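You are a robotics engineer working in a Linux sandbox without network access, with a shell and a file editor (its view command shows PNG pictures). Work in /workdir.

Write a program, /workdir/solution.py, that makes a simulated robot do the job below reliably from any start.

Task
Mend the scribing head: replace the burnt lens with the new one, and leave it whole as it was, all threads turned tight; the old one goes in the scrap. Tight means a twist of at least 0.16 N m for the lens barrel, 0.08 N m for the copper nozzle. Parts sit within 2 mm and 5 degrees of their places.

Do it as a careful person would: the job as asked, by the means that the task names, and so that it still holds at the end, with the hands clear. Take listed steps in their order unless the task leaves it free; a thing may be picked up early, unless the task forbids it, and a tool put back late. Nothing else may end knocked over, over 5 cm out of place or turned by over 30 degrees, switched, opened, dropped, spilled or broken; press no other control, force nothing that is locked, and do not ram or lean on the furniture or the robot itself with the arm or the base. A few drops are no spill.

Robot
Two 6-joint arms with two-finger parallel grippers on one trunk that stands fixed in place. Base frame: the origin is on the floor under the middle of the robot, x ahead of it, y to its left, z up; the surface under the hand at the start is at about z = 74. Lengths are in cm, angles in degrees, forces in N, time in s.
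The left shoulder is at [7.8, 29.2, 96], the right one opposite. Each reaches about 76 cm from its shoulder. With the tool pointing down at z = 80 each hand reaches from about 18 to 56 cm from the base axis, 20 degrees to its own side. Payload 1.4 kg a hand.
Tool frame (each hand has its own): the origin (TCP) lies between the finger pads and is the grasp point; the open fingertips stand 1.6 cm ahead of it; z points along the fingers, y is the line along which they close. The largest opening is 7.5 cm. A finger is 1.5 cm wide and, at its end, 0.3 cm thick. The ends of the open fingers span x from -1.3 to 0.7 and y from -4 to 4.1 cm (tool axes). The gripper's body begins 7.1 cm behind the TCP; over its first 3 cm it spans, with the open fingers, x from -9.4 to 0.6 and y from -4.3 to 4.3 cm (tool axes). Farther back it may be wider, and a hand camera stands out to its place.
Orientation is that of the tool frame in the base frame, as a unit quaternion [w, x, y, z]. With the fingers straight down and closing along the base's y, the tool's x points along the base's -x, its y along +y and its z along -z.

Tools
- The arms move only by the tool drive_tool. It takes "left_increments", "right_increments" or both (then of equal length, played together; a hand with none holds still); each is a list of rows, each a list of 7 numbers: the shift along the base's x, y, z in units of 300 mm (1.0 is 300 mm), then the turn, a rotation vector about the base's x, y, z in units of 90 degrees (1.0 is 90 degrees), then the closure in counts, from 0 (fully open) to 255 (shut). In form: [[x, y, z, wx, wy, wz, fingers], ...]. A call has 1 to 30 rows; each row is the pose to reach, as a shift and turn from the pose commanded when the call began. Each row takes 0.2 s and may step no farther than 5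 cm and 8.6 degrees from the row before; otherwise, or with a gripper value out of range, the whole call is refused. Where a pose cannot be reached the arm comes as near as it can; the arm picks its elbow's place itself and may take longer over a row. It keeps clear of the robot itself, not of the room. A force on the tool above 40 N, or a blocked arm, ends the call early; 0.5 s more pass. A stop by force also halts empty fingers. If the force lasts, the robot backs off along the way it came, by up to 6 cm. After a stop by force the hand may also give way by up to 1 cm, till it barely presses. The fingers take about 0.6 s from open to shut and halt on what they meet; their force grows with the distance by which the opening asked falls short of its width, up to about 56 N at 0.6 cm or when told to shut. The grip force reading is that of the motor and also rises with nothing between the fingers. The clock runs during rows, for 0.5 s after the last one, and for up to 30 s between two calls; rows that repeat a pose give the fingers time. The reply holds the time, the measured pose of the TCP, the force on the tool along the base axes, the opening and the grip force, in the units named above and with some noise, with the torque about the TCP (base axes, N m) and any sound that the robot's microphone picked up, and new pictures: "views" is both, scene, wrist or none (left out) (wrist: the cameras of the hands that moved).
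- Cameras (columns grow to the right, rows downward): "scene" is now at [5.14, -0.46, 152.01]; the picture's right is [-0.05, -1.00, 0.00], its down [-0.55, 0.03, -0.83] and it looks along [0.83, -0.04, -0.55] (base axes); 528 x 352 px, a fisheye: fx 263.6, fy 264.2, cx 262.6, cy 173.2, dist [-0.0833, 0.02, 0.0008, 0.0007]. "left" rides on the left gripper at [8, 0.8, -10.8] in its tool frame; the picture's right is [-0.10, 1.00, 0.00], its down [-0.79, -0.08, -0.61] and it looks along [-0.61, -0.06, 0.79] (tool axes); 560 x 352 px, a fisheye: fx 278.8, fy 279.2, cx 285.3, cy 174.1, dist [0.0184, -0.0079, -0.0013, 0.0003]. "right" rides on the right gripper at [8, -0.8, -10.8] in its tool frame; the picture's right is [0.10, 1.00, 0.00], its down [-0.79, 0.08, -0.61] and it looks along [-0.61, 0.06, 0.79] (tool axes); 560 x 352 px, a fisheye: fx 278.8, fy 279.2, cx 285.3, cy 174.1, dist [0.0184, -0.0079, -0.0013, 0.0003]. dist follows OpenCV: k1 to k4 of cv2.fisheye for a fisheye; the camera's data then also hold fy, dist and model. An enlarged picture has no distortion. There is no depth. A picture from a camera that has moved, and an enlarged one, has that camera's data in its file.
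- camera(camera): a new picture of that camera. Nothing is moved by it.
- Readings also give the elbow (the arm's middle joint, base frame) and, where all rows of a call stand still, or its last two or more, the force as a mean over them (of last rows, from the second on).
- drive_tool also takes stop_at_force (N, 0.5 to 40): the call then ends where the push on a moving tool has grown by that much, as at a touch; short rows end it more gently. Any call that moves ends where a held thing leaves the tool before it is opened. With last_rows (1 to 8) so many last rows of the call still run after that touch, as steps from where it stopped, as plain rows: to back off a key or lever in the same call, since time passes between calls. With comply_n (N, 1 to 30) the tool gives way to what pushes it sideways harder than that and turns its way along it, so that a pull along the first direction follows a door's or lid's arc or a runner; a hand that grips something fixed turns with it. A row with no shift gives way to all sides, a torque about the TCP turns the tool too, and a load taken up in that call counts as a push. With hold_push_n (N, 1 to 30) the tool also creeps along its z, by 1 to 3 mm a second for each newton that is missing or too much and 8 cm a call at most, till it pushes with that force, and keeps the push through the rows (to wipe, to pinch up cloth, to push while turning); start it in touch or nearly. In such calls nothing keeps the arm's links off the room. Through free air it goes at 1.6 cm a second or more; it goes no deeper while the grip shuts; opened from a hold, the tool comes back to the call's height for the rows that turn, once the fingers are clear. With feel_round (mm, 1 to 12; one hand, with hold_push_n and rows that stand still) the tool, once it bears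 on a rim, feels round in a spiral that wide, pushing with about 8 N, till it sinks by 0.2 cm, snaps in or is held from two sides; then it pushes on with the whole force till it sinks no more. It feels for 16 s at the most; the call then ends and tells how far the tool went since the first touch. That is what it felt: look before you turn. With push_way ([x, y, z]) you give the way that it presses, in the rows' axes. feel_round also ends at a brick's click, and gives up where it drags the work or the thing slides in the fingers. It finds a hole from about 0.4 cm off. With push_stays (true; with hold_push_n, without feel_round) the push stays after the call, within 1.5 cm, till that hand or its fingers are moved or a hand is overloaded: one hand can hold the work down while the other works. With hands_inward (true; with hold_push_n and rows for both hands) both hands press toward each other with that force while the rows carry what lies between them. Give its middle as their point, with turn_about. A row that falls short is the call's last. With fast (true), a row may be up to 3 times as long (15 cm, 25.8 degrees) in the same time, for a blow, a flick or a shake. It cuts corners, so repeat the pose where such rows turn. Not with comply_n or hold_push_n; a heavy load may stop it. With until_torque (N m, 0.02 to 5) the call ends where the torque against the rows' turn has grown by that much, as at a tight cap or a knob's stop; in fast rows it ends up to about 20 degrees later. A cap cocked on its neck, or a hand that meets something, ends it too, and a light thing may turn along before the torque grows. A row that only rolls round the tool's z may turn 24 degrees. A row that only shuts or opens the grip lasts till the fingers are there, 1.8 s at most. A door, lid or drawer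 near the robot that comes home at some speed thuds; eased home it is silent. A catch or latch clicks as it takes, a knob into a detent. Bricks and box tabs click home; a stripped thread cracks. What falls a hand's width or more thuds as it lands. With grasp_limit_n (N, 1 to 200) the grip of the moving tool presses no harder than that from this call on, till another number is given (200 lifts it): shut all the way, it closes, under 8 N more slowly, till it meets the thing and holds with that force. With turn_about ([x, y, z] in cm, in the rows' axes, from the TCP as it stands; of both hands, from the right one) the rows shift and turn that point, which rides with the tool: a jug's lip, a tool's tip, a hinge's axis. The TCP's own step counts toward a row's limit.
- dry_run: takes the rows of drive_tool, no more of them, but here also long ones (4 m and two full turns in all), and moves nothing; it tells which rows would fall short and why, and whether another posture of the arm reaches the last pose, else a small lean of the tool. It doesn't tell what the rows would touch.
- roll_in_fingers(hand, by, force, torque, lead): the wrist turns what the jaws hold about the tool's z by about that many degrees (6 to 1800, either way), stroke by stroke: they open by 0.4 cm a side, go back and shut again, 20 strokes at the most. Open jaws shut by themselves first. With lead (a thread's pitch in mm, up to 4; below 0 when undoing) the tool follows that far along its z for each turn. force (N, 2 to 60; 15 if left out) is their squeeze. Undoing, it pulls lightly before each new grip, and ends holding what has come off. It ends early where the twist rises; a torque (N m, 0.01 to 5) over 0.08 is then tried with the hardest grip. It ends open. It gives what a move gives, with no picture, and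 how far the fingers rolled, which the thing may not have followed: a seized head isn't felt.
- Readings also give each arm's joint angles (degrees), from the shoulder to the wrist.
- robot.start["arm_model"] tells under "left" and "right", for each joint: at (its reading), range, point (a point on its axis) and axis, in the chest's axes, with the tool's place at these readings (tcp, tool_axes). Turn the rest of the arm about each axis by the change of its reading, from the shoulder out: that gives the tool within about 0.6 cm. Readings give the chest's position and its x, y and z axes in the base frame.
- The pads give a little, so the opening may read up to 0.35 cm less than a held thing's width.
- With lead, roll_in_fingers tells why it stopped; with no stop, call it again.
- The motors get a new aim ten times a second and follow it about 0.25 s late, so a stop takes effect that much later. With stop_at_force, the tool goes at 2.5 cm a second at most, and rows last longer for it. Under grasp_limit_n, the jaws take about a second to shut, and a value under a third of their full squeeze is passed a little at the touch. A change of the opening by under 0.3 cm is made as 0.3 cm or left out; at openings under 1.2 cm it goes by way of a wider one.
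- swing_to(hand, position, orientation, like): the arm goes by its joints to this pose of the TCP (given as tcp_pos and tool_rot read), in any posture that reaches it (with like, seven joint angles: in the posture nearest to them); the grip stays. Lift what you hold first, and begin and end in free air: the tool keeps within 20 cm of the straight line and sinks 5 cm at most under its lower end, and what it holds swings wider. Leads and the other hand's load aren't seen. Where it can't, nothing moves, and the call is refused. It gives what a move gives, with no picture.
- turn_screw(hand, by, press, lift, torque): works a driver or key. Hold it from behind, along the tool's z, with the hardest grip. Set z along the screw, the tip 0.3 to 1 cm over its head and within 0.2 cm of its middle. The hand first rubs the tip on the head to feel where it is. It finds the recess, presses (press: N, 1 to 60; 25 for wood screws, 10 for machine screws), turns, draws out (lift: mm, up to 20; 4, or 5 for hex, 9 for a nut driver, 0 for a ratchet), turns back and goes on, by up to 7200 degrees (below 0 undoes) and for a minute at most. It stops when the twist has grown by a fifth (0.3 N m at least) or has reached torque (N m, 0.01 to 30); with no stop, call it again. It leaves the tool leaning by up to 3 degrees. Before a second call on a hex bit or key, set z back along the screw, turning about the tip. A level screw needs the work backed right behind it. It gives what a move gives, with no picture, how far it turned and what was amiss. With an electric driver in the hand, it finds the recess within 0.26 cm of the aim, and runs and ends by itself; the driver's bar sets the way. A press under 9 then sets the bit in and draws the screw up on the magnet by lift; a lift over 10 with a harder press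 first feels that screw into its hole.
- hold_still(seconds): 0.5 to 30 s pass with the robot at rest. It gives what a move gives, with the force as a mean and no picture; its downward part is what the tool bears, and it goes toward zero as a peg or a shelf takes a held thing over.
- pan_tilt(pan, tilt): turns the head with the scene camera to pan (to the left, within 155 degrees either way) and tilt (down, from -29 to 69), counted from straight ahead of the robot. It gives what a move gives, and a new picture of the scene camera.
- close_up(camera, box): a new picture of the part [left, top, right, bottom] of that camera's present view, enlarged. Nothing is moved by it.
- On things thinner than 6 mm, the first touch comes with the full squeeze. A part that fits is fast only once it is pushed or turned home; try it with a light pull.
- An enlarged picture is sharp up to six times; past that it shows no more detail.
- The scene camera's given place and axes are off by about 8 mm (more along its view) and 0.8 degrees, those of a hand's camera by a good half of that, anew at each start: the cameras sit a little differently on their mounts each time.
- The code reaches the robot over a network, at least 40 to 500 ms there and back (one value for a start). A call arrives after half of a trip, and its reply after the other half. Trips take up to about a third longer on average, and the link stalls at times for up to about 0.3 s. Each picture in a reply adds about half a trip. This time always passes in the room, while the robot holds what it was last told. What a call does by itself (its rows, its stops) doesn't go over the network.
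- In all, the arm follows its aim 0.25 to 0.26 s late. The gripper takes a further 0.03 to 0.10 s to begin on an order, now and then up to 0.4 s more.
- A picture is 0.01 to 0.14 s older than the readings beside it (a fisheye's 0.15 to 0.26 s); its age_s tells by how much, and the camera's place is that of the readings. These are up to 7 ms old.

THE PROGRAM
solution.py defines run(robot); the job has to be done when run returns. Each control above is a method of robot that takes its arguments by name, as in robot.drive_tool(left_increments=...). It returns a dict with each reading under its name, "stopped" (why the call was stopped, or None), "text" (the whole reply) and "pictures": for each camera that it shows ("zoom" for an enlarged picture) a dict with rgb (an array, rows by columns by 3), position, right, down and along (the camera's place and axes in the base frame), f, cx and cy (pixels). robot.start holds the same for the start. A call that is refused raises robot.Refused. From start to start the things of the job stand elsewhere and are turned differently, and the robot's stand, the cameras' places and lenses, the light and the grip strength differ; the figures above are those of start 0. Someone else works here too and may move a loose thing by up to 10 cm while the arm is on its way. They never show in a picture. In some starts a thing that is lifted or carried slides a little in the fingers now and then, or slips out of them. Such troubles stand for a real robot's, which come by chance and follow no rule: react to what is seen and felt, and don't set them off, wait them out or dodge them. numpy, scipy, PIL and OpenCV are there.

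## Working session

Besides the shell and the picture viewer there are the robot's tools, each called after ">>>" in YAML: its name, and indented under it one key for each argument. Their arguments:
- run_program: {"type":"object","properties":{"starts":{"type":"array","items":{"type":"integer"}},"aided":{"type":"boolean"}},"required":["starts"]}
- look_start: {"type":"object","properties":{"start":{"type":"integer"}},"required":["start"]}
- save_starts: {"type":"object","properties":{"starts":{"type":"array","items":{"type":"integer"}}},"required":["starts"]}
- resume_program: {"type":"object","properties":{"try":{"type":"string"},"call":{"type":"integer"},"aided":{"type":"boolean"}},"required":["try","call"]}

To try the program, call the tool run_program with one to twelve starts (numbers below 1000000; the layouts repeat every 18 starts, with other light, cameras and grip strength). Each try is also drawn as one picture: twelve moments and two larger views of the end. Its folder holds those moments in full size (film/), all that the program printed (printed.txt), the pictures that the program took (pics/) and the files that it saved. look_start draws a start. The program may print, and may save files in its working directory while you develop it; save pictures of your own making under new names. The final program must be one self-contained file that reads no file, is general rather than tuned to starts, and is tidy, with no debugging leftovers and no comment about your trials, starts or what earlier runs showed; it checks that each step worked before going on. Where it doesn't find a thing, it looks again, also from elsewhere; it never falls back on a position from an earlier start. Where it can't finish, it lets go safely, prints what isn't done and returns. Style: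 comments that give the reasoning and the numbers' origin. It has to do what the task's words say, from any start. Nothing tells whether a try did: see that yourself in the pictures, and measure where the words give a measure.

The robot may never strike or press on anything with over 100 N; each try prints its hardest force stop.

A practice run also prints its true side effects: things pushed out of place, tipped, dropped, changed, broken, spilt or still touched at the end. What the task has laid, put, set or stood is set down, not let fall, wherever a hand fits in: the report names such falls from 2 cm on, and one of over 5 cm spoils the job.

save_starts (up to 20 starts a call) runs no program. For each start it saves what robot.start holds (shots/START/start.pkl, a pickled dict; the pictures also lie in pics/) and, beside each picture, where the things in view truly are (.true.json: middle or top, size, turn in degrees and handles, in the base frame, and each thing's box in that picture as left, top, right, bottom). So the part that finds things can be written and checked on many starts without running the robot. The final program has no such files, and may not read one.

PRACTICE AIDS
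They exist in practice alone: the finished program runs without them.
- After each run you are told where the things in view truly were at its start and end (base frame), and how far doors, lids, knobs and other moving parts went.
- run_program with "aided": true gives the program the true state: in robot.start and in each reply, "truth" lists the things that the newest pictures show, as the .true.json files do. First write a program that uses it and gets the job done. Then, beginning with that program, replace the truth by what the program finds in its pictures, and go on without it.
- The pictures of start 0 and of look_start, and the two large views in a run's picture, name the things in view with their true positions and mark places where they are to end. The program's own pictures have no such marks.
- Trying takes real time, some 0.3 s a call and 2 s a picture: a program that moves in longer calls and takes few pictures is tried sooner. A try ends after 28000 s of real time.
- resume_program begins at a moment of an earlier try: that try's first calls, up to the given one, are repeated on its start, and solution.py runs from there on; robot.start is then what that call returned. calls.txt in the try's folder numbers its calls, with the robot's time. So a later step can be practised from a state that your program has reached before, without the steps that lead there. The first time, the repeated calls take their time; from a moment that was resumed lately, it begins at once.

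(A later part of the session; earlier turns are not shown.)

```bash
cd /workdir; cat src/j_job.py src/z_run.py
```

```text
# ---------------------------------------------------------------- the job

class Job(Handler):
    """Each step is chosen from where the parts are known to be. So after any trouble it is enough to
    empty the hand and see anew where they are."""

    WHOLE = [NEW, *ABOVE_LENS]

    def __init__(self, robot):
        super().__init__(robot)
        self.barrel = Barrel()
        self.head, self.tray = Head([BURNT, *ABOVE_LENS], self.barrel), Tray()
        self.unsure = False     # whether the head has to be inspected
        self.mishap = None      # where the hand was at the last trouble

    # -- knowing where things are

    def survey(self):
        """Find the head and map the bench round it, then the other things, and learn the nearer arm's errors."""
        def side_views():
            for arm in self.arms:
                self.arm = arm
                self.stand_back(inward=65)
                view = arm.glance()
                self.stand_back()
                yield view

        for arm in self.arms:
            self.arm = arm
            self.stand_back()
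        self.overview = View(self.robot.pan_tilt(pan=0, tilt=62)["pictures"]["scene"])
        first, second = itertools.tee(self.scene_views())
        if not self.scan(itertools.chain(first, side_views()), [self.head]):
            raise Trouble("the head is nowhere to be seen")
        self.bench = Bench(self.overview, self.head)
        self.scan(second, self.missing())
        self.arm = min(self.arms, key=lambda arm: arm.distance(self.head.T[:3, 3]))

    def missing(self):
        """The things whose place is not known. Rings come as all the piles that they might form, the tallest first."""
        piles = {(lens, *ABOVE_LENS)[low:high] for lens in (BURNT, NEW) for low, high in itertools.combinations(range(5), 2)}
        things = [self.tray, self.barrel, *map(Pile, sorted(piles, key=lambda rings: (-len(rings), rings)))]
        return [thing for thing in things if not any(known.holds(thing) for known in self.things)]

    def find_missing(self):
        if self.scan(self.all_views(self.mishap), self.missing(), self.mishap):
            return
        if not any(thing.toppled for thing in self.things):
            self.fallen = True
            raise Trouble(f"the {self.missing()[-1].name} is nowhere to be seen")
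        self.tidy()     # it may lie under one of the others

    def tidy(self):
        """Stand up a fallen part that has no other on it. If none can be gripped, make room beside one."""
        fallen = [thing for thing in self.things if thing.toppled and not self.nested(thing, thing.height + 0.7)]
        beside = [thing for thing in self.things if thing not in (self.head, self.tray) and not thing.toppled
                  and any(other.distance(thing.centre) < 6 for other in fallen)]
        for parts in (fallen, beside):
            costs = [self.best_carry(part, self.arm)[0] for part in parts]
            if np.isfinite(costs).any():
                return self.carry(parts[np.argmin(costs)], self.arm)
        raise Trouble("the fingers can't get at what has fallen")

    def inspect(self):
        """See what is on the head: a part that was lost may have landed there, or one may have been knocked off."""
        head = self.head
        rings, barrel = head.rings, head.barrel
        lost = [thing.rings for thing in self.missing() if thing.rings and (thing.rings[0] in ABOVE_LENS) == bool(rings)]
        states = [(rings, self.barrel)] * (self.barrel not in self.things)
        states += [(rings + more, None) for more in lost] + [(rings[:count], None) for count in range(len(rings), -1, -1)]
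        for side in (0.5, 0.2, 0.8):
            head.barrel = self.barrel       # the picture has to hold the tallest that the head may be
            self.face(head, side=side)
            view = self.look(head, margin=1.5)
            for head.rings, head.barrel in states:
                if self.check_head(view):
                    self.unsure = False
                    return
            head.rings, head.barrel = rings, barrel
            self.seek(head)
        raise Trouble("the head can't be seen clearly")

    # -- the threads

    def wrench(self, thread, sense):
        self.use(min(self.arms, key=lambda arm: arm.distance(self.head.T[:3, 3]) - 6 * (arm is self.arm)))
        return Wrench(self, thread, sense)

    def unscrew(self):
        """Breaking the thread loose takes 0.25 N m, turning it on 0.05. It is turned 70 degrees beyond its end."""
        thread = self.head.thread
        wrench = self.wrench(thread, 1)
        for strokes in range(20):
            wrench.grip()
            if not strokes:
                wrench.stroke(30, 18, 5)
            wrench.stroke(THREAD + 70 - thread.undone, 11)
            last = thread.undone > THREAD + 50
            wrench.release(wrench.middle if last else wrench.ends[0])
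            if last and thread.undone > THREAD + 30:
                return wrench.leave()
        raise Trouble("the barrel does not come loose")

    def tighten(self, thread):
        """Run a thread down by count, and feel for its seat over the last 50 degrees."""
        head, wrench = self.head, self.wrench(thread, -1)
        for _ in range(20):
            wrench.grip()
            if thread.undone > 51:
                wrench.stroke(thread.undone - 50, 11, until_torque=0.35)
            tight = wrench.room > 1 and wrench.twist()
            wrench.release(wrench.middle if tight else wrench.ends[0])
            if tight and thread.undone > 200:
                # That far from home, the barrel has jammed: it has to come off and go on anew.
                head.askew = True
                return wrench.leave()
            if tight and abs(head.dragged) > 12:
                # The whole head is turned back as it stood, with its weight off the bench, and tried again.
                wrench.grip()
                wrench.stroke(head.dragged, -3, 5)
                wrench.release(wrench.middle)
            elif tight:
                thread.tight = True
                return wrench.leave()
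            elif thread.undone < -720:
                break
        raise Trouble(f"the {thread.name} does not come tight")

    # -- the order of work

    def scrapped(self):
        return self.tray in self.things and any(
            BURNT in thing.rings and np.abs(apply(inv(self.tray.T), thing.T[:3, 3])[:2]).max() < TRAY_HALF - 1
            for thing in self.things)

    def undone(self):
        head = self.head
        return [words for words, done in (
            ("the new lens is not in the head", NEW in head.rings),
            ("the head is not whole", head.rings == self.WHOLE and head.barrel and not head.askew),
            ("the threads are not tight", head.thread.tight and head.nozzle.tight),
            ("the burnt lens has not been seen in the scrap", self.scrapped())) if not done]

    def step(self):
        """Do the next thing that is to be done."""
        arm, head = self.arm, self.head
        right = next((level for level, ring in enumerate(head.rings) if ring != self.WHOLE[level]), len(head.rings))
        if not self.bench:
            self.survey()
        elif arm.load:
            self.set_down(arm.load, arm)
        elif arm is not self.calibrated:
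            self.calibrate(head)
        elif self.unsure:
            self.withdraw()
            self.inspect()
        elif self.missing():
            self.find_missing()
        elif any(thing.toppled for thing in self.things):
            self.tidy()
        elif head.barrel and (head.askew or right < len(self.WHOLE)):
            head.thread.tight = False
            if head.thread.undone < THREAD:
                self.unscrew()
            else:
                self.unsure = head.askew
                self.carry(self.barrel, arm)
        elif head.askew:
            self.unsure = True
            self.carry(Pile(head.rings[-1:]), arm)
        elif right < len(head.rings):
            # The rings are lifted off the burnt lens only on the bench. There it slides aside if they
            # rub on it, while in the collar it would be tipped out.
            self.carry(Pile(head.rings[right:]), arm)
        elif right < len(self.WHOLE):
            rings = self.owner(Pile([self.WHOLE[right]])).rings
            self.carry(Pile(rings[rings.index(self.WHOLE[right]):]), head)
        elif not head.barrel:
            head.thread.undone = THREAD
            self.carry(self.barrel, head)
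        elif not (head.thread.tight and head.nozzle.tight):
            self.tighten(head.nozzle if head.thread.tight else head.thread)
        else:
            self.carry(Pile([BURNT]), self.tray)

    def leave(self):
        """Set down what may still be held, at worst right where the hand is, and take the hand away."""
        arm, troubles = self.arm, (Trouble, self.robot.Refused)
        with contextlib.suppress(*troubles):
            if arm.load:
                self.set_down(arm.load, arm)
        with contextlib.suppress(*troubles):
            if arm.load:
                arm.move(lifted(arm.aim, BENCH - 0.5 - (arm.T @ arm.load.hold)[2, 3]), 0.4, stop_at_force=10)
        for act in (self.withdraw, self.stand_back):
            with contextlib.suppress(*troubles):
                act()

    def work(self):
        # Without trouble the job takes a dozen steps.
        troubles = 0
        for _ in range(80):
            if not self.undone() or troubles == 12:
                break
            try:
                self.step()
            except (Trouble, self.robot.Refused) as trouble:
                print(f"Trouble: {trouble}.")
                troubles += 1
                self.unsure, self.mishap = True, self.arm.T[:3, 3]
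                self.fallen |= isinstance(trouble, Slip)
        self.leave()
        print("Not finished: " + "; ".join(self.undone()) + "." if self.undone() else "The head is mended.")


def run(robot):
    Job(robot).work()
```

```bash
cd /workdir; cat src/g_place.py src/h_hands.py
```

```text
# ---------------------------------------------------------------- finding things and going to them

SEEN = 0.6      # the share of its outline that shows a thing: look-alikes and chance get to about 0.5


class Workplace:
    """The two arms, the things that stand on the bench, and the means to see and reach them."""

    def __init__(self, robot):
        self.robot = robot
        self.arms = [Arm(robot, side) for side in ("left", "right")]
        self.calibrated = None  # the arm by whose idea the things' places are given
        self.things = []        # those on the bench whose place is known
        self.head = self.tray = None
        self.bench = self.overview = None
        self.fallen = False     # whether parts may lie in any attitude

    # -- moving

    @property
    def idle(self):
        return self.arms[self.arm is self.arms[0]]

    def use(self, arm):
        """Go on with this arm. Each has its own errors, and so its own idea of where things are."""
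        if arm is not self.arm:
            self.stand_back()
            self.arm = arm
            self.calibrate(self.head)

    def planner(self, opening, but=(), load=None):
        return Planner(self.arm, self.bench, [thing for thing in self.things if thing not in but], opening, load)

    def travel(self, goal):
        arm = self.arm
        stopped = arm.follow(self.planner(arm.opening, load=arm.load).route(goal, 2.0 if arm.load else 3.0))
        if stopped:
            raise Trouble(f"the hand was {stopped}")

    def withdraw(self):
        """Open the fingers and take them straight up, over the height of the whole head."""
        arm = self.arm
        arm.open_to(min(OPEN, max(arm.opening, Barrel.width) + 1.2))
        way = line(arm.aim, lifted(arm.aim, max(0, BENCH + 17.5 - arm.aim[2, 3])))
        way = list(itertools.compress(way, np.minimum.accumulate(arm.solve(way)[1]) > 0.5))
        if way:
            arm.follow(way)

    def stand_back(self, inward=0):
        """Take the hand up and out to its side, where it hides nothing from the scene camera."""
        arm = self.arm
        side = np.sign(arm.shoulder[1])
        goal = tool_pose([*(arm.shoulder + 24 * rot(UP * 20 * side)[:, 0])[:2], 101], (20 - inward) * side)
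        if self.bench:
            self.travel(goal)
        else:
            arm.move(goal, 4)

    def face(self, head, lean=15, side=0.5):
        """Bring the camera before the head. `side`, from 0 to 1, chooses among the headings within reach."""
        for hold in (holding(17, lean, 7), holding(15, lean + 12, 9), holding(13, lean + 24, 11)):
            headings, costs = self.planner(OPEN).costs(head.T, hold)
            if (costs < 3).any():
                heading = np.percentile(headings[costs < 3], 10 + 80 * side, method="nearest")
                return self.travel(held_at(head.T, hold, heading))
        raise Trouble("the head is out of reach")

    # -- looking

    def look(self, *things, margin=0.3):
        """An enlarged picture of these things from the hand."""
        if self.arm.load:
            self.arm.load.T = self.arm.T @ self.arm.load.hold
        points = np.vstack([solid for thing in things for solid in thing.solids(thing.T)])
        return self.arm.look(np.vstack([points + margin * step for step in (*np.eye(3), *-np.eye(3))]))

    def shaded(self, view, thing):
        """The view with all that stands before this thing as covers."""
        def distance(thing):
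            return norm(apply(thing.T, UP * thing.height) - view.eye)

        others = [other for other in (*self.things, self.arm.load) if other and other is not self.tray
                  and not other.holds(thing) and distance(other) < distance(thing)]
        return view.covered([solid for other in others for solid in other.solids(other.T)])

    def fit(self, view, thing, reach, slack=STANDING, yaws=(0,)):
        """Fit a thing within `reach` of its pose, and keep the new pose if it is there."""
        view = self.shaded(view, thing)
        guess = thing.guess(view, thing.T, reach, yaws)
        if thing.toppled and thing is not self.arm.load:
            fit = weigh_rivals(view, thing, refine(view, thing.visible, guess, TOPPLED, 0.4))
        else:
            prior = thing.T if slack is FREE else standing(guess[:2, 3], yaw_of(guess), thing.floor)
            fit = refine(view, thing.visible, guess, slack, 0.3, prior)
        there = fit.share > SEEN and thing.genuine(view, fit.T)
        if there:
            thing.T = fit.T
        return there

    def see(self, thing, reach):
        yaws = (0, -6, 6, -12, 12) if len(thing.yaws) > 1 else (0,)
        return self.fit(self.look(thing, margin=reach), thing, reach, yaws=yaws)

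    def spot(self, view, thing, near):
        """Seek a thing all over a view, and list it among the bench's things if it is found."""
        others = [other for other in self.things if other is not thing]
        from_hand = view.eye[2] < BENCH + 55
        thing.toppled, fits = self.fallen and thing not in (self.head, self.tray), []
        for mark in marks(view, thing):
            # From afar a drawing is not to be told from a part that stands before it.
            end = mark if from_hand else view.onto(view.pix(mark), BENCH)[0]
            if (near is not None and norm((mark - near)[:2]) > 35) or (self.bench and self.bench.printed(view.eye, end)):
                continue
            if thing.toppled and from_hand:
                close = self.arm.look(cuboid(pose(mark), *[thing.height / 2 + 2.5] * 2, 0, 0))
                fit = fit_fallen(close, thing, mark)
                # Hidden edges are left out there, so what counts is that enough are found, and not on a known thing.
                if fit.share > 0.68 and fit.score > 30:
                    centre = apply(fit.T, UP * thing.height / 2)
                    if all(other.distance(centre) > 0.1 for other in others) and not self.bench.printed(view.eye, centre):
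                        fits.append(fit)
            elif all(other is self.tray or norm((mark - other.centre)[:2]) > 2.5 for other in others):
                fit = fit_standing(view, thing, mark)
                fits += [fit] * (fit.share > thing.sure)
        if fits:
            thing.T, thing.floor = max(fits, key=lambda fit: fit.share).T, BENCH
            self.things = [*others, thing]
        return bool(fits)

    def scan(self, views, things, near=None):
        """Seek these things in these views. Of piles that have a ring in common, the first to be found
        counts. Whether none is left to be found."""
        wanted = list(things)
        for view in views:
            for thing in things:
                if thing in wanted and self.spot(view, thing, near):
                    wanted = [other for other in wanted if not thing.holds(other)]
            if not wanted:
                return True
        return False

    def scene_views(self):
        """Enlarged, overlapping pictures of the bench from the scene camera, the middle ones first."""
        for y in (-21, 21, -60, 60):
            view = enlarge(self.robot, "scene", self.overview, cuboid(standing((46, y)), 28, 32, 0, 0), 0)
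            view.T = pose([*self.bench.shift, 0]) @ view.T if self.bench else view.T
            view.covers = [cuboid(pose([SHELF[0] - 6, 0, 0]), 5, SHELF[1], SHELF[2] - 1, SHELF[2] - 1)]
            yield view

    def views_round(self, point):
        """From the empty hand, on up to three sides of a point."""
        hold = holding(17, 5, 8)
        headings, costs = self.planner(self.arm.opening).costs(standing(point), hold)
        headings = headings[np.isfinite(costs)]
        for heading in np.unique(np.percentile(headings, [50, 10, 90], method="nearest")) if len(headings) else ():
            self.travel(held_at(standing(point), hold, heading))
            yield self.arm.glance()

    def all_views(self, near):
        """From where the hand is, from round the point where a thing was lost, from the scene camera,
        and from round each known thing. A hand that is carrying something stays where it is."""
        yield self.arm.glance()
        if self.arm.load:
            yield from self.scene_views()
            return
        if near is not None:
            yield from self.views_round(near)
        self.stand_back()
        yield from self.scene_views()
        for thing in self.things:
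            yield from self.views_round(thing.centre)

    def seek(self, thing):
        """The head or the tray is not where it was."""
        if not self.scan(self.all_views(thing.T[:3, 3]), [thing], thing.T[:3, 3]):
            raise Trouble(f"the {thing.name} is nowhere to be seen")

    def calibrate(self, head):
        """Look at the head from several sides, to learn by how much this arm's readings are off."""
        arm, before = self.arm, head.T
        arm.open_to(OPEN)
        first = stand = 100 * len(arm.sightings)
        wanted = [(15, 0.5), (15, 1), (15, 0), (0, 0.5)]        # lean and side
        for _ in range(8):
            self.face(head, *wanted[0])
            if not arm.mount_error.any():
                arm.find_fingers()
            # At first the camera may point 6 degrees off and lie 2 cm beside its place.
            reach = 2.0 if len(wanted) < 4 else 4.5
            view = self.look(head, margin=reach / 2)
            guess = head.guess(view, head.T, reach, range(-8, 9, 4))
            fit = refine(view, head.visible, guess, [2, 2, 2, 5, 5, 5], 0.4)
            if fit.share < 0.75:
                self.seek(head)
                stand += 1
                continue
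            stand += int(len(wanted) < 3 and norm(fit.T[:2, 3] - head.T[:2, 3]) > 1)
            seen = arm.learn(view, fit, stand)
            head.T = standing(seen[:2, 3], yaw_of(seen))
            wanted.pop(0)
            if not wanted:
                break
        else:
            raise Trouble("the head can't be seen clearly from the hand")
        self.calibrated = arm
        # The scene camera errs alike for all things, unless it was the head that has been moved.
        shift = (head.T - before)[:2, 3]
        if stand == first and norm(shift) < 4:
            self.bench.shift += shift
            for thing in self.things:
                if thing is not head:
                    thing.T = pose([*shift, 0]) @ thing.T


# ---------------------------------------------------------------- gripping and carrying

LEANS = {15: 0.0, 24: 0.6, 6: 0.8, 32: 1.5, -6: 2.0, 39: 2.5, 45: 3.0}     # and their cost; at 15 the TCP is under the wrist
ANY_LEAN = {lean: abs(wrap(lean - 15)) / 40 for lean in np.arange(-180, 180, 7.5)}       # against a fallen part's axis
LIFT = 1.5              # parts are carried this far above what they come off


class Handler(Workplace):
    """Takes parts from place to place. A goal is the head, the tray, or an arm: that stands for bare
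    bench where this arm can take the part up again."""

    @staticmethod
    def standoff(thing, height):
        """How far the hand backs off from a grip at this height to have its fingertips clear of the thing."""
        return thing.height - height + 3.2

    def expect(self, thing, reach):
        """Look at a thing, and count it as lost if it is not there."""
        if not self.see(thing, reach):
            if thing is not self.head:
                self.things.remove(thing)
            raise Trouble(f"the {thing.name} is not where or as it was")

    @staticmethod
    def opening(thing, width):
        """How wide the fingers are as they come round a thing. Fallen parts mostly lie close to others."""
        return min(OPEN, width + (1.6 if thing.toppled else 2.6))

    def reach_for(self, thing, height, width, choose):
        """Bring the open fingers round a thing at this height, with the hold and heading that `choose`
        gives for its place. It is looked at from above and again between the fingers: it may have been moved."""
        arm, back = self.arm, self.standoff(thing, height)
        arm.open_to(self.opening(thing, width))
        for _ in range(5):
            (hold, heading), planned = choose(), thing.T
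            self.travel(backed(held_at(planned, hold, heading), back))
            self.expect(thing, 2.5)
            if apart(thing.T, planned) < (1.0 if thing.toppled else 2.5):
                grip, planned = held_at(thing.T, hold, heading), thing.T
                stopped = arm.follow(line(arm.aim, backed(grip, back)) + line(backed(grip, back), grip, 1.5))
                if not stopped and self.see(thing, 0.8) and apart(thing.T, planned) < 0.8:
                    arm.settle(held_at(thing.T, hold, heading), 0.13)
                    return hold, heading
                arm.move(backed(arm.aim, back), 2)
        raise Trouble(f"the fingers can't be brought round the {thing.name}")

    def let_go(self, thing, height, width):
        self.arm.open_to(min(OPEN, width + 1.8))
        self.arm.move(backed(self.arm.aim, self.standoff(thing, height)), 2)

    def see_load(self, view):
        """Measure how the part lies in the fingers now, since it may have slid."""
        part = self.arm.load
        if not (self.fit(view, part, 0.4, FREE) or self.fit(view, part, 1.5, FREE)):
            return False
        part.hold = inv(self.arm.T) @ part.T
        return True

    # -- planning

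    def places(self, part, goal):
        """Poses at which a part could be put, with their costs."""
        if goal is self.head:
            return [(0.0, goal.place(part))]
        if goal is self.tray:
            # 2 cm off its middle, the opening fingers still clear its walls.
            return [(0.2 * norm(xy), goal.T @ pose([*xy, TRAY_FLOOR])) for xy in itertools.product((-2, 0, 2), repeat=2)]
        # On bare bench, handy for the arms, and with room for the hand beside each other thing.
        xy = self.head.T[:2, 3] + np.mgrid[-28:29:2, -28:29:2].reshape(2, -1).T
        room = self.bench.at(self.bench.room, xy)
        costs = np.where(room > 3.2, 0.4 * np.maximum(0, 5.5 - room), np.inf)
        costs += 0.08 * np.linalg.norm(xy - self.head.T[:2, 3], axis=1)
        for arm in {self.arm, goal}:
            costs += 0.2 * np.maximum(0, np.abs(np.linalg.norm(xy - arm.shoulder[:2], axis=1) - 36) - 9)
        for thing in self.things:
            if thing is self.head or not thing.holds(part) or thing.seat(part) > 0:
                free = thing.distance(np.c_[xy, np.full(len(xy), BENCH + 0.5)]) > 4.5
                costs += np.where(free, 0.35 * np.maximum(0, 13 - np.linalg.norm(xy - thing.centre[:2], axis=1)), np.inf)
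        places = [(costs[i], standing(xy[i])) for i in np.argsort(costs)[:24:2] if np.isfinite(costs[i])]
        if part.toppled and len(part.rings) < 2:
            # One grip turns a part over by about a right angle. If that won't stand it up, it is first laid
            # on its side, across the arm, where the wrist can swing it up from either end.
            lying = pose(UP * part.width / 2, rot([0, 90, 0])) @ spin(0, -part.height / 2)
            places += [(cost + 8, place @ spin(goal.bearing(place[:3, 3]) + turn) @ lying) for cost, place in places[::3] for turn in (90, -90)]
        return places

    def rise(self, part, goal):
        """From how high a part is lowered to its place."""
        return LIFT + (part.depth if goal is self.head else TRAY_H - TRAY_FLOOR if goal is self.tray else 0.5)

    def best_place(self, part, hold, goal):
        """The cost, pose and heading of the best way to put a part down with this hold."""
        planner, best = self.planner(part.width + 1.8, but=(part, goal)), (np.inf, None, None)
        for cost, place in sorted(self.places(part, goal), key=lambda each: each[0]):
            if cost < best[0]:
                more, heading = planner.best(place, hold, self.standoff(part, part.grip_height), self.rise(part, goal))
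                best = (cost + more, place, heading) if cost + more < best[0] else best
        return best

    def owner(self, part):
        """The thing on the bench that a part belongs to."""
        return next(thing for thing in self.things if thing.holds(part))

    def best_grip(self, part, goal):
        """The cost, hold (on the thing that the part belongs to) and heading of the best grip on a part
        that also suits where it is to go."""
        owner = self.owner(part)
        back = self.standoff(owner, owner.seat(part) + part.grip_height)
        planner, best = self.planner(self.opening(part, part.width), but=[owner]), (np.inf, None, None)
        for lean, cost in sorted((ANY_LEAN if part.toppled else LEANS).items(), key=lambda each: each[1]):
            hold = part.holding(lean) @ spin(0, -owner.seat(part))
            more, heading = planner.best(owner.T, hold, back, self.rise(part, owner))
            # From a flatter hand the camera can't line a part up with its seat.
            if cost + more < best[0] and (lean < 35 or goal is not self.head):
                cost += more + self.best_place(part, part.holding(lean), goal)[0]
                best = (cost, hold, heading) if cost < best[0] else best
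        return best

    def best_carry(self, part, goal):
        """The cost, arm and goal: with the arm at work if it can, else with the other; failing that, only as
        far as a handier place."""
        working = self.arm
        nearest = goal if goal in self.arms else min(self.arms, key=lambda arm: arm.distance(goal.T[:3, 3]))
        options = [(0, working, goal), (4, self.idle, goal)] + [(4, working, nearest), (8, self.idle, nearest)] * (nearest is not goal)
        best = (np.inf, working, goal)
        for cost, arm, target in options:
            if cost < best[0]:
                self.arm = arm      # on trial
                cost += self.best_grip(part, target)[0]
                best = (cost, arm, target) if cost < best[0] else best
        self.arm = working
        return best

    def nested(self, part, height):
        """Whether another ring lies on a part's axis at this height."""
        return any(other.distance(apply(part.T, UP * height)) < 0 for other in self.things
                   if isinstance(other, Pile) and other is not part)

    # -- doing

    def pick(self, part, goal):
        """Take a part off the head, a pile or the bench."""
        arm, owner = self.arm, self.owner(part)

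        def choose():
            cost, hold, heading = self.best_grip(part, goal)
            if np.isinf(cost):
                raise Trouble(f"the {part.name} is out of reach")
            return hold, heading

        self.reach_for(owner, owner.seat(part) + part.grip_height, part.width, choose)
        part.T = owner.T @ spin(0, owner.seat(part))
        if not arm.squeeze(part.grip_force, part.width):
            raise Trouble(f"the fingers did not shut on the {part.name}")
        start, rest = arm.aim, owner is self.head or owner.seat(part) > 0
        if rest:
            owner.give(part)
        else:
            self.things.remove(owner)
        arm.load, part.hold = part, inv(arm.T) @ part.T
        if rest:
            arm.move(lifted(start, 1.0), 0.4)
            if self.came_along(owner, part):
                arm.move(start, 0.4)
                owner.take(part)
                self.let_go(owner, owner.seat(part) + part.grip_height, part.width)
                if part is self.head.barrel:
                    self.head.thread.undone -= 360
                raise Trouble(f"the {owner.name} came along with the {part.name}")
        elif part.toppled and self.nested(part, -0.5):
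            start = pose(2 * SPIGOT * part.T[:3, 2]) @ start
            arm.move(start, 0.4)
        arm.move(lifted(start, self.rise(part, owner)), 0.8)

    def came_along(self, owner, part):
        """With a part lifted by a centimetre: whether what it stood on has risen with it."""
        view, before = self.look(owner, part), owner.T
        self.see_load(view)
        risen = self.fit(view, owner, 1.2, FREE) and owner.T[2, 3] > before[2, 3] + 0.5
        owner.T = before
        return risen

    def set_down(self, part, goal):
        """Stand the held part in the tray or on the bench."""
        arm = self.arm
        for _ in range(4):
            _, place, heading = self.best_place(part, part.hold, goal)
            if place is None:
                raise Trouble(f"there is no place to set the {part.name} down")
            self.travel(held_at(lifted(place, self.rise(part, goal)), part.hold, heading))
            view = self.look(part, margin=2.5)
            self.see_load(view)
            if goal is self.tray:
                planned = goal.T
                if not self.see(goal, 2.5):
                    self.seek(goal)
                elif norm((goal.T - planned)[:3, 3]) < 3:
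                    place = goal.T @ inv(planned) @ place
                    break
            else:
                # Since the bench was mapped, something may have been moved to this very place.
                ground = apply(standing(place[:2, 3]), np.vstack([arc("dark", radius, 0.4, 16)[:, :3] for radius in (1, 2, 3)]))
                view = view.covered(part.solids(part.T))
                if sum(view.values(view.coloured(colour), ground).sum() for colour in HUES) < 5:
                    break
                self.bench.occupy(place[:2, 3])
        else:
            raise Trouble(f"no free place for the {part.name} is to be seen")
        # Down till it bears: the force reading's noise is 1.5 N.
        for height in (0.7, -0.25, -0.55, -0.85):
            arm.move(held_at(lifted(place, height), part.hold, heading), 1.0 if height > 0 else 0.3, rest=1 + (height < 0))
            if arm.force[2] > 4 and height < 0:
                break
        part.T, part.floor = place, BENCH + TRAY_FLOOR * (goal is self.tray)
        part.toppled = tilt_of(place) > 45
        self.things.append(part)
        self.let_go(part, part.grip_height, part.width)
        self.expect(part, 1.0)

    def see_head(self, view):
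        return self.fit(view, self.head, 0.6) or self.fit(view, self.head, 2.5, yaws=range(-12, 13, 6))

    def off_seat(self, part):
        """Look at the held part over the head. Its shift from its seat, or None if either is not seen."""
        view = self.look(self.head, part)
        return (part.T - self.head.place(part))[:3, 3] if self.see_load(view) and self.see_head(view) else None

    def check_head(self, view):
        """Whether the head carries just what it is thought to. Notes whether the topmost part is askew."""
        head = self.head
        if not self.see_head(view):
            return False
        if head.top:
            # The base alone tells where the part belongs.
            self.fit(view.covered(head.top.solids(head.place(head.top))), head, 0.3)
            part = head.barrel or Pile(head.rings[-1:])
            part.T = head.place(part)
            if not self.fit(view, part, 0.6, FREE):
                return False
            shift = (part.T - head.place(part))[:3, 3]
            head.askew = max(norm(shift[:2]), abs(shift[2])) > 0.25 or tilt_of(part.T) > 4
            return norm(shift) < 0.8
        return True

    def put_on(self, part):
        """Put the held part on the head: line it up just above by sight, lower it, and see that it sits."""
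        arm, head = self.arm, self.head

        def above(height):
            return held_at(lifted(head.place(part), height), part.hold, heading)

        for _ in range(4):
            _, place, heading = self.best_place(part, part.hold, head)
            if place is None:
                raise Trouble("the head is out of reach")
            self.travel(above(self.rise(part, head)))
            if self.off_seat(part) is None:
                self.seek(head)
            elif norm((head.place(part) - place)[:3, 3]) < 3:
                break
        else:
            raise Trouble(f"the {part.name} and the head can't be seen together")
        for _ in range(4):
            arm.move(above(part.depth + 0.3), 0.6)
            for _ in range(4):
                off = self.off_seat(part)
                if off is None or norm(off[:2]) < 0.1:
                    break
                arm.move(nudge(arm.aim, 0.7 * gap(above(part.depth + 0.3), arm.T)))
            start, drop = arm.aim, arm.T[2, 3] - above(0)[2, 3]
            for height in np.arange(part.depth - 0.7, 0.5, -2.2):
                arm.move(lifted(start, height - drop), 0.5)
                if arm.lag[2] > 0.4:
                    break
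            else:
                arm.move(lifted(start, -0.2 - drop), 0.2, rest=2)
                off = self.off_seat(part)
                if off is not None and off[2] < 0.17 and norm(off[:2]) < 0.25:
                    break
            arm.move(start, 0.5)
        else:
            raise Trouble(f"the {part.name} won't go on to its seat")
        head.take(part)
        self.let_go(part, part.grip_height, part.width)
        if not self.check_head(self.look(head)) or head.askew:
            raise Trouble(f"the {part.name} does not seem to sit right")

    def carry(self, part, goal):
        _, arm, goal = self.best_carry(part, goal)
        self.use(arm)
        self.pick(part, goal)
        if goal is self.head:
            self.put_on(part)
        else:
            self.set_down(part, goal)
```

```bash
cd /workdir; cat src/c_parts.py
```

```text
# ---------------------------------------------------------------- the parts
# Dimensions were measured in enlarged hand-camera pictures. Each part's frame has its origin in the
# middle of its underside and z along its axis.

PLATE = np.array([4.2, 3.2, 0.83])      # half length, half width and height of the head's foot plate
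WASHERS = [(x, y) for x in (3.4, -3.4) for y in (2.4, -2.4)]
BLOCK, BLOCK_TOP = 2.37, 4.2            # half width and top of the block on the plate
COLLAR_R, COLLAR_TOP = 1.8, 5.2         # the brass collar on the block
SEAT = 4.8                              # underside of a lens that sits in the collar
RING_R, RING_H, MOUTH_R = 1.745, 1.8, 1.5       # the lenses and rings are all of one size
SPIGOT, PITCH = 0.4, 1.4                # each ring's narrower foot sinks into the ring below
SPIGOT_R, BORE_R = 1.44, 1.145
RIM_TIGHT, RIM_FREE = 4.3, 4.6          # the barrel's rim above the bench: screwed home, and off its thread
THREAD = 1080                           # that is three turns, at 1 mm a turn
BARREL_R, BARREL_SHOULDER = 2.32, 6.88  # its knurled wall: radius and height
NOZZLE_R, NOZZLE_FOOT, NOZZLE_SHOULDER, NOZZLE_TIP = 1.215, 8.22, 9.15, 10.2    # above the barrel's rim
CONE_R = (1.05, 0.18)                   # the nozzle's radius at its shoulder and its tip
TRAY_HALF, TRAY_H, TRAY_FLOOR = 5.93, 2.2, 0.4

BURNT, NEW = "burnt lens", "new lens"
ABOVE_LENS = ["spacer ring", "cover window", "gas ring"]        # from the bottom up, as on the leaflet
RINGS = {BURNT: "brass", NEW: "brass", **dict(zip(ABOVE_LENS, ("white", "red", "blue")))}

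# How far a thing's pose may lie from what is expected (cm, then degrees).
STANDING = [2, 2, 0.25, 0.8, 0.8, 5]
FROM_AFAR = [2, 2, 0.05, 1, 1, 5]
FREE = [0.5, 0.5, 0.5, 3, 3, 3]
TOPPLED = [1, 1, 1, 8, 8, 8]


def cylinder(T, radius, bottom, top):
    return apply(T, np.vstack([arc("dark", radius, z, 16)[:, :3] for z in (bottom, top)]))


def cuboid(T, half_x, half_y, bottom, top):
    return apply(T, [(x, y, z) for x in (half_x, -half_x) for y in (half_y, -half_y) for z in (bottom, top)])


def post_gap(points, radius, bottom, top):
    """About how far points are from a cylinder, in its frame."""
    return np.max([np.hypot(points[..., 0], points[..., 1]) - radius, bottom - points[..., 2], points[..., 2] - top], axis=0)


def box_gap(points, half):
    return (np.concatenate([np.abs(points[..., :2]), points[..., 2:]], -1) - half).max(-1)


def facing(view, T, radius):
    """The eye's bearing in the part's frame, and half the angle of a cylinder's wall that it sees."""
    eye = apply(inv(T), view.eye)
    return np.arctan2(eye[1], eye[0]), np.arccos(np.clip(radius / max(norm(eye[:2]), 1e-6), -0.95, 0.95))


def beyond(view, T, z, up):
    """Whether the eye is above (`up` is 1) or below (-1) this height in a part's frame."""
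    return up * (apply(inv(T), view.eye)[2] - z) > 0


def rim_outline(view, T, shade, radius, z, up, count, free=True):
    """What shows of a cylinder's upper or lower rim: the far side of a `free` end that faces the eye, else the near."""
    bearing, half = facing(view, T, radius)
    if free and beyond(view, T, z, up):
        bearing, half = bearing + np.pi, np.pi - half
    edges = arc(shade, radius, z, count, bearing, 0.93 * half)
    edges[:, 8] = up
    return placed(T, [edges])


def flank_outline(view, T, shade, radii, heights, count=6):
    """The two straight sides of a cylinder or cone that has these radii at these two heights."""
    radius = np.polyval(np.polyfit(heights, radii, 1), apply(inv(T), view.eye)[2])
    bearing, half = facing(view, T, radius)
    edges = []
    for out in arc(shade, 1, 0, 2, bearing, 2 * half)[:, :3]:
        start, end = np.outer(radii, out) + np.outer(heights, UP)
        edges.append(edge(shade, np.linspace(start, end, count + 2)[1:-1], unit(end - start), out))
    return placed(T, edges)


def box_outline(view, T, shade, half, radius, count, foot=True):
    """The silhouette of a box with rounded edges: its near sides' feet and its far sides' tops."""
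    eye, edges = apply(inv(T), view.eye), []
    for out in np.array([(1, 0, 0), (-1, 0, 0), (0, 1, 0), (0, -1, 0)], float):
        middle, along = out * (half - radius), np.cross(UP, out) * (half - radius)
        near = (eye - middle) @ out > 0
        middle = middle + UP * (0.75 * radius if near else half[2] - radius)
        if foot or not near:
            edges.append(bevel(shade, eye, middle - along, middle + along, out, radius, count))
    return edges


def base_outline(view, T):
    """The dark plate and block against the bench, and the washers."""
    plate = box_outline(view, T, "dark", PLATE, 0.12, 24)
    for centre in WASHERS:
        plate += [arc("dark", 0.164, 1.02, 8, centre=centre), arc("light", 0.34, 0.99, 12, centre=centre)]
    block = box_outline(view, T, "dark", np.array([BLOCK, BLOCK, BLOCK_TOP]), 0.12, 16, foot=False)
    return np.vstack([unhidden(view, placed(T, plate), [cuboid(T, BLOCK, BLOCK, PLATE[2], BLOCK_TOP)]),
                      unhidden(view, placed(T, block), [cuboid(T, *PLATE[:2], 0, PLATE[2])])])


def nozzle_outline(view, T):
    """The copper nozzle, in the barrel's frame: its knurled wall, and the cone where that stands out from it."""
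    wall = np.vstack([rim_outline(view, T, "copper", NOZZLE_R, NOZZLE_FOOT, -1, 24, free=False),
                      rim_outline(view, T, "copper", NOZZLE_R, NOZZLE_SHOULDER, 1, 24),
                      flank_outline(view, T, "copper", [NOZZLE_R] * 2, [NOZZLE_FOOT, NOZZLE_SHOULDER], 3)])
    tip = flank_outline(view, T, "copper", CONE_R, [NOZZLE_SHOULDER, NOZZLE_TIP])
    cone = np.vstack([cylinder(T, radius, z, z) for radius, z in zip(CONE_R, (NOZZLE_SHOULDER, NOZZLE_TIP))])
    edges = [unhidden(view, wall, [cone]), unhidden(view, tip, [cylinder(T, NOZZLE_R, NOZZLE_FOOT, NOZZLE_SHOULDER)])]
    if beyond(view, T, NOZZLE_TIP + 5, 1):
        edges.append(placed(T, [arc("dark", 0.075, NOZZLE_TIP, 6)]))
    return np.vstack(edges)


def ring_outline(view, T, shade, radius=RING_R, foot=SPIGOT, top=RING_H, bare=True, stands_out=True):
    """A ring's wall against what lies around it, and its rims if it is `bare` of other rings. Its foot
    `stands_out` unless it sits on its own colour. Bevels take 0.02 cm off the edges."""
    edges = [rim_outline(view, T, shade, radius - 0.015, foot + 0.02, -1, 24 * stands_out, free=False),
             flank_outline(view, T, shade, [radius] * 2, [foot, top])]
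    if bare:
        edges.append(rim_outline(view, T, shade, radius - 0.03, top - 0.025, 1, 28))
    if bare and beyond(view, T, top + 3, 1):
        edges.append(placed(T, [arc(shade, radius - RING_R + MOUTH_R, top, 16, facing(view, T, radius)[0], 1.0, side=-1)]))
    return np.vstack(edges)


def underside_outline(view, T, shade):
    """The lower end of a ring that does not stand on it. Only this tells its top from its bottom."""
    spigot = np.vstack([rim_outline(view, T, shade, SPIGOT_R, 0, -1, 28), flank_outline(view, T, shade, [SPIGOT_R] * 2, [0, SPIGOT], 2)])
    edges = [unhidden(view, spigot, [cylinder(T, RING_R, SPIGOT, RING_H)]),
             unhidden(view, rim_outline(view, T, shade, RING_R - 0.02, SPIGOT + 0.02, -1, 24), [cylinder(T, SPIGOT_R, 0, SPIGOT)] * int(beyond(view, T, SPIGOT, -1)))]
    if beyond(view, T, -3, -1):
        edges.append(placed(T, [arc(shade, BORE_R, 0, 32, side=-1)]))
    return np.vstack(edges)


def wall_is(view, T, colour, radius, bottom, top):
    """Whether a cylinder's near wall has this colour, as far as it shows."""
    bearing, _ = facing(view, T, radius)
    wall = np.vstack([arc("dark", radius, z, 9, bearing, 0.7)[:, :3] for z in np.linspace(bottom, top, 7)[2:5]])
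    coloured = view.values(view.coloured(colour), apply(T, wall))
    return len(coloured) < 6 or coloured.mean() > 0.5


class Thing:
    """Something on the bench, with the pose T at which it was last seen. A subclass gives its `outline`,
    its `posts` (radius, bottom and top of the cylinders that hold it), and the `mark` by which it is
    spotted from afar (colour, height and width)."""

    yaws = [0]      # the turns in which it looks different
    sure = 0.75     # the share of its outline that tells it from all else in a picture
    rings = ()      # the lenses and rings that it holds, from the bottom up
    T = None
    floor = BENCH   # what it stands on
    hold = None     # its pose in the tool frame, while it is held
    toppled = False     # whether it has fallen and is yet to be stood on the bench

    @property
    def height(self):
        return max(top for _, _, top in self.posts())

    @property
    def centre(self):
        return apply(self.T, UP * self.height / 2)

    def solids(self, T):
        return [cylinder(T, *post) for post in self.posts()]

    def gaps(self, points):
        return [post_gap(points, *post) for post in self.posts()]

    def distance(self, points):
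        """About how far these points are from the thing; below zero inside it."""
        return np.min(self.gaps(apply(inv(self.T), points)), axis=0)

    def holds(self, part):
        return part is self or bool(set(self.rings) & set(part.rings))

    def seat(self, part):
        """How high on this thing a part's underside lies, or would lie if it were put on."""
        return PITCH * len([ring for ring in self.rings if ring not in part.rings])

    def give(self, part):
        self.rings = [ring for ring in self.rings if ring not in part.rings]

    def take(self, part):
        self.rings = [*self.rings, *part.rings]

    def visible(self, view, T):
        return unhidden(view, self.outline(view, T), view.covers)

    def guess(self, view, T, reach, yaws):
        return search(view, self.visible, [T @ spin(yaw) for yaw in yaws], reach)

    def rivals(self, view, T):
        """The poses that are easily mistaken for T."""
        return []

    def genuine(self, view, T):
        """Whether the colours at a pose that suits the outline are this thing's."""
        return True


class Tray(Thing):
    name = "scrap tray"
    yaws = range(0, 90, 6)
    sure = 0.4      # its label breaks the outline, and nothing else is so large and red

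    def posts(self):
        return [(1.35 * TRAY_HALF, 0, TRAY_H)]

    def solids(self, T):
        return [cuboid(T, TRAY_HALF, TRAY_HALF, 0, TRAY_H)]

    def gaps(self, points):
        outer = box_gap(points, [TRAY_HALF, TRAY_HALF, TRAY_H])
        return [np.maximum(outer, TRAY_HALF - 0.6 - np.abs(points[..., :2]).max(-1))]

    def mark(self):
        return "red", TRAY_H / 2, 2.4 * TRAY_HALF

    def outline(self, view, T):
        return placed(T, box_outline(view, T, "red", np.array([TRAY_HALF, TRAY_HALF, TRAY_H]), 0.2, 20))


class Barrel(Thing):
    """The barrel with the nozzle on it. Held 4.2 cm above its rim, the nozzle's tip just clears the palm."""

    name = "barrel"
    width, grip_height, grip_force = 2 * BARREL_R, 4.2, 45
    depth = SEAT + SPIGOT + 4 * PITCH - RIM_FREE        # how far it goes down over the stack

    def posts(self):
        return [(BARREL_R, 0, BARREL_SHOULDER), (NOZZLE_R, BARREL_SHOULDER, NOZZLE_TIP)]

    def holding(self, lean):
        return holding(self.grip_height, lean)

    def mark(self):
        return "copper", NOZZLE_SHOULDER, 2 * NOZZLE_R

    def outline(self, view, T):
        """Grey metal hardly shows against the bench: what does is the nozzle, and the rim before the head."""
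        if self.toppled:
            body = [cylinder(T, BARREL_R, 0, BARREL_SHOULDER)] * int(beyond(view, T, NOZZLE_FOOT, -1))
            wall = flank_outline(view, T, "light", [BARREL_R] * 2, [0, BARREL_SHOULDER], 8)
            return np.vstack([unhidden(view, nozzle_outline(view, T), body), wall])
        rim = rim_outline(view, T, "light", BARREL_R, 0, -1, 30 * (T[2, 3] > BENCH + 3.5), free=False)
        return np.vstack([nozzle_outline(view, T), rim])

    def genuine(self, view, T):
        return wall_is(view, T, "copper", NOZZLE_R, NOZZLE_FOOT, NOZZLE_SHOULDER)


class Pile(Thing):
    """One or more rings, nested from the bottom up. The fingers take the lowest, and the others ride on it."""

    # The fingertips end 0.7 cm under the grip: half a centimetre clear of the ring below.
    width, grip_height, grip_force, depth = 2 * RING_R, 1.6, 15, SPIGOT

    def __init__(self, rings):
        self.rings = list(rings)

    @property
    def name(self):
        return self.rings[0] + " with what is on it" * (len(self.rings) > 1)

    def posts(self):
        return [(RING_R, SPIGOT, SPIGOT + PITCH * len(self.rings))]

    def holding(self, lean):
        """Fingers that come from the side or from below reach less far down the wall."""
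        return holding(np.interp(abs(lean), [45, 135], [self.grip_height, RING_H + SPIGOT - self.grip_height]), lean)

    def mark(self):
        return RINGS[self.rings[-1]], PITCH * len(self.rings), 2.2 * RING_R

    def outline(self, view, T):
        in_collar = abs(T[2, 3] - BENCH - SEAT) < 0.7 and RINGS[self.rings[0]] == "brass"
        edges = [ring_outline(view, T @ spin(0, PITCH * level), RINGS[ring], bare=ring == self.rings[-1],
                              stands_out=level > 0 or not (in_collar or self.toppled))
                 for level, ring in enumerate(self.rings)]
        if not self.toppled:
            return np.vstack(edges)
        # Fallen rings lie half in one another: an edge is hidden where another ring's colour lies inside it.
        edges = np.vstack([*edges, underside_outline(view, T, RINGS[self.rings[0]])])
        uv, normal = in_picture(view, edges)
        inside = uv - normal * 0.1 * view.scale(T[:3, 3])
        foreign = set(RINGS.values()) - {RINGS[ring] for ring in self.rings}
        return edges[sum((sample(view.coloured(colour), inside) for colour in foreign), np.zeros(len(edges))) < 0.5]

    def rivals(self, view, T):
        """A ring's wall has the same silhouette upside down, and turned half round about the line of sight."""
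        middle = apply(T, UP * (RING_H + SPIGOT) / 2)
        turned = pose(middle, rot(180 * unit(middle - view.eye))) @ pose(-middle) @ T
        over = pose(UP * (RING_H + SPIGOT), rot([180, 0, 0]))
        return [T @ over, turned, turned @ over] if len(self.rings) == 1 else []

    def genuine(self, view, T):
        """The burnt glass is scorched orange from 0.5 to 1 cm off its middle; the new one is pale blue."""
        if not all(wall_is(view, T @ spin(0, PITCH * level), RINGS[ring], RING_R, SPIGOT, RING_H)
                   for level, ring in enumerate(self.rings)):
            return False
        glass, eye = arc("dark", 0.75, 1.2, 24)[:, :3], apply(inv(T), view.eye)
        in_mouth = np.linalg.norm((glass + (eye - glass) * (RING_H - 1.2) / (eye[2] - 1.2))[:, :2], axis=1) < MOUTH_R - 0.1
        glass = view.values(view.shade("copper"), apply(T, glass[in_mouth & (eye[2] > RING_H)]))
        return self.rings[-1] not in (BURNT, NEW) or len(glass) < 12 or (np.median(glass) > 0.15) == (self.rings[-1] == BURNT)


class Thread:
    """A part that screws on to the head: its width, the height at which to grip it, the twist to give it
    and the push that keeps the head from turning along."""

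    def __init__(self, name, width, height, torque, press):
        self.name, self.width, self.height, self.torque, self.press = name, width, height, torque, press
        self.undone = 0.0       # degrees
        self.tight = False      # whether it has been felt to be tight


class Head(Thing):
    """The base with its collar, the rings in the collar and the barrel, if that is on."""

    name = "head"
    yaws = range(0, 180, 6)

    def __init__(self, rings, barrel):
        self.rings, self.barrel = list(rings), barrel
        # The torque reading errs by up to 0.1 N m, so each twist is well over what the task asks.
        self.thread = Thread("barrel", Barrel.width, RIM_TIGHT + Barrel.grip_height + 0.15, 0.45, 15)
        self.nozzle = Thread("nozzle", 2 * NOZZLE_R, RIM_TIGHT + NOZZLE_FOOT + 0.75, 0.2, 8)
        self.dragged = 0.0      # degrees by which the hand has turned the whole head
        self.askew = False      # whether its topmost part has to come off and go on anew

    @property
    def rim(self):
        return np.interp(self.thread.undone, [0, THREAD], [RIM_TIGHT, RIM_FREE])

    @property
    def top(self):
        """What shows on the base. The barrel hides the rings."""
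        return self.barrel or (Pile(self.rings) if self.rings else None)

    def holds(self, part):
        return part is self.barrel or super().holds(part)

    def place(self, part):
        return self.T @ spin(0, self.seat(part))

    def seat(self, part):
        return self.rim if isinstance(part, Barrel) else SEAT + super().seat(part)

    def give(self, part):
        super().give(part)
        self.barrel, self.askew = None, False

    def take(self, part):
        super().take(part)
        part.toppled = False
        self.barrel = part if isinstance(part, Barrel) else None

    def posts(self):
        posts, top = [(norm(PLATE[:2]), 0, PLATE[2]), (1.4 * BLOCK, 0, BLOCK_TOP), (COLLAR_R, BLOCK_TOP, COLLAR_TOP)], self.top
        return posts + [(radius, self.seat(top) + low, self.seat(top) + high) for radius, low, high in (top.posts() if top else [])]

    def gaps(self, points):
        """The gas fitting stands out from one end of the block, as far as the plate does."""
        return [box_gap(points, PLATE), box_gap(points, [PLATE[0], BLOCK, BLOCK_TOP - 1]),
                box_gap(points, [BLOCK, BLOCK, BLOCK_TOP]), *super().gaps(points)[2:]]

    def mark(self):
        if not self.top:
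            return "brass", COLLAR_TOP, 2 * COLLAR_R
        colour, height, width = self.top.mark()
        return colour, self.seat(self.top) + height, width

    def outline(self, view, T):
        # Each layer hides what lies below it.
        edges, top = unhidden(view, base_outline(view, T), [cylinder(T, COLLAR_R, BLOCK_TOP, COLLAR_TOP)]), self.top
        edges = np.vstack([edges, ring_outline(view, T, "brass", COLLAR_R, BLOCK_TOP - 0.02, COLLAR_TOP, not top)])
        if top:
            seat = T @ spin(0, self.seat(top))
            edges = np.vstack([unhidden(view, edges, top.solids(seat)), top.outline(view, seat)])
        return edges

    def genuine(self, view, T):
        return not self.top or self.top.genuine(view, T @ spin(0, self.seat(self.top)))

    def guess(self, view, T, reach, yaws):
        """A camera that is a few degrees off sees the nozzle beside its place, so it is sought by itself."""
        if reach < 2 or not self.barrel:
            return super().guess(view, T, reach, yaws)

        def base(view, T):
            edges = self.visible(view, T)
            return edges[apply(inv(T), edges[:, :3])[:, 2] < BLOCK_TOP + 0.05]

        foot = search(view, base, [T @ spin(yaw) for yaw in yaws], reach)
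        barrel = search(view, nozzle_outline, [T @ spin(0, self.rim)], reach)
        axis = unit(apply(barrel, UP * NOZZLE_SHOULDER) - foot[:3, 3])
        return nudge(foot, np.r_[0, 0, 0, np.degrees(np.cross(foot[:3, 2], axis))])


def marks(view, thing):
    """Each patch in a picture that has the colour and size of a thing's mark, as the point where that would be."""
    colour, height, width = thing.mark()
    patches, _ = ndimage.label(ndimage.binary_closing(view.coloured(colour), iterations=2))
    for rows, columns in ndimage.find_objects(patches):
        low, high = np.array([columns.start, rows.start]), np.array([columns.stop, rows.stop])
        mark = view.onto((low + high - 1) / 2, BENCH + height)[0]
        if view.inside(np.array([low, high])).all() and 0.4 < (high - low).max() / view.scale(mark) / width < 1.9:
            yield mark


def best_fit(view, thing, fits):
    """Of fits in different attitudes, the one that explains the most and does not lie in the bench."""
    fits = [fit for fit in fits if fit.score > 0 and thing.genuine(view, fit.T)
            and np.vstack(thing.solids(fit.T))[:, 2].min() > BENCH - 1]
    return max(fits, key=lambda fit: fit.score, default=Fit(thing.T))


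def weigh_rivals(view, thing, fit):
    rivals = [refine(view, thing.visible, T, TOPPLED, 0.3) for T in thing.rivals(view, fit.T)] if fit.score > 0 else []
    return best_fit(view, thing, [fit, *rivals])


def fit_standing(view, thing, mark):
    """Fit a thing that stands with its mark about at this point."""
    guess = thing.guess(view, standing(mark), max(2.0, thing.mark()[2] / 3), thing.yaws)
    slack = STANDING if view.eye[2] < BENCH + 55 else FROM_AFAR
    fit = refine(view, thing.visible, guess, slack, 0.4, standing(guess[:2, 3], yaw_of(guess)))
    return fit if thing.genuine(view, fit.T) else Fit(thing.T)


def fit_fallen(view, thing, mark):
    """Fit a part in any attitude, with its mark on the line of sight to this point. The attitudes tried
    lie some 30 degrees apart. Rings that lie on their side are loose, so a pile counts only if it stands."""
    tilts = zip(range(0, 181, 30), (1, 6, 10, 14, 10, 6, 1)) if len(thing.rings) < 2 else [(0, 1)]
    fits = []
    for R in (rot(UP * yaw) @ rot([0, tilt, 0]) for tilt, count in tilts for yaw in np.arange(count) * 360 / count):
        offset = R[:, 2] * (thing.mark()[1] - 0.3)
        height = offset[2] - np.vstack(thing.solids(pose(R=R)))[:, 2].min()
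        guess = search(view, thing.visible, [pose(view.onto(view.pix(mark), BENCH + height)[0] - offset, R)], 1.3)
        if thing.genuine(view, guess):
            fits.append(refine(view, thing.visible, guess, [2, 2, 2, 20, 20, 20], 0.45))
    fits = [fit for fit in fits if len(thing.rings) < 2 or (tilt_of(fit.T) < 30 and fit.share > 0.8)]
    return weigh_rivals(view, thing, best_fit(view, thing, fits))
```

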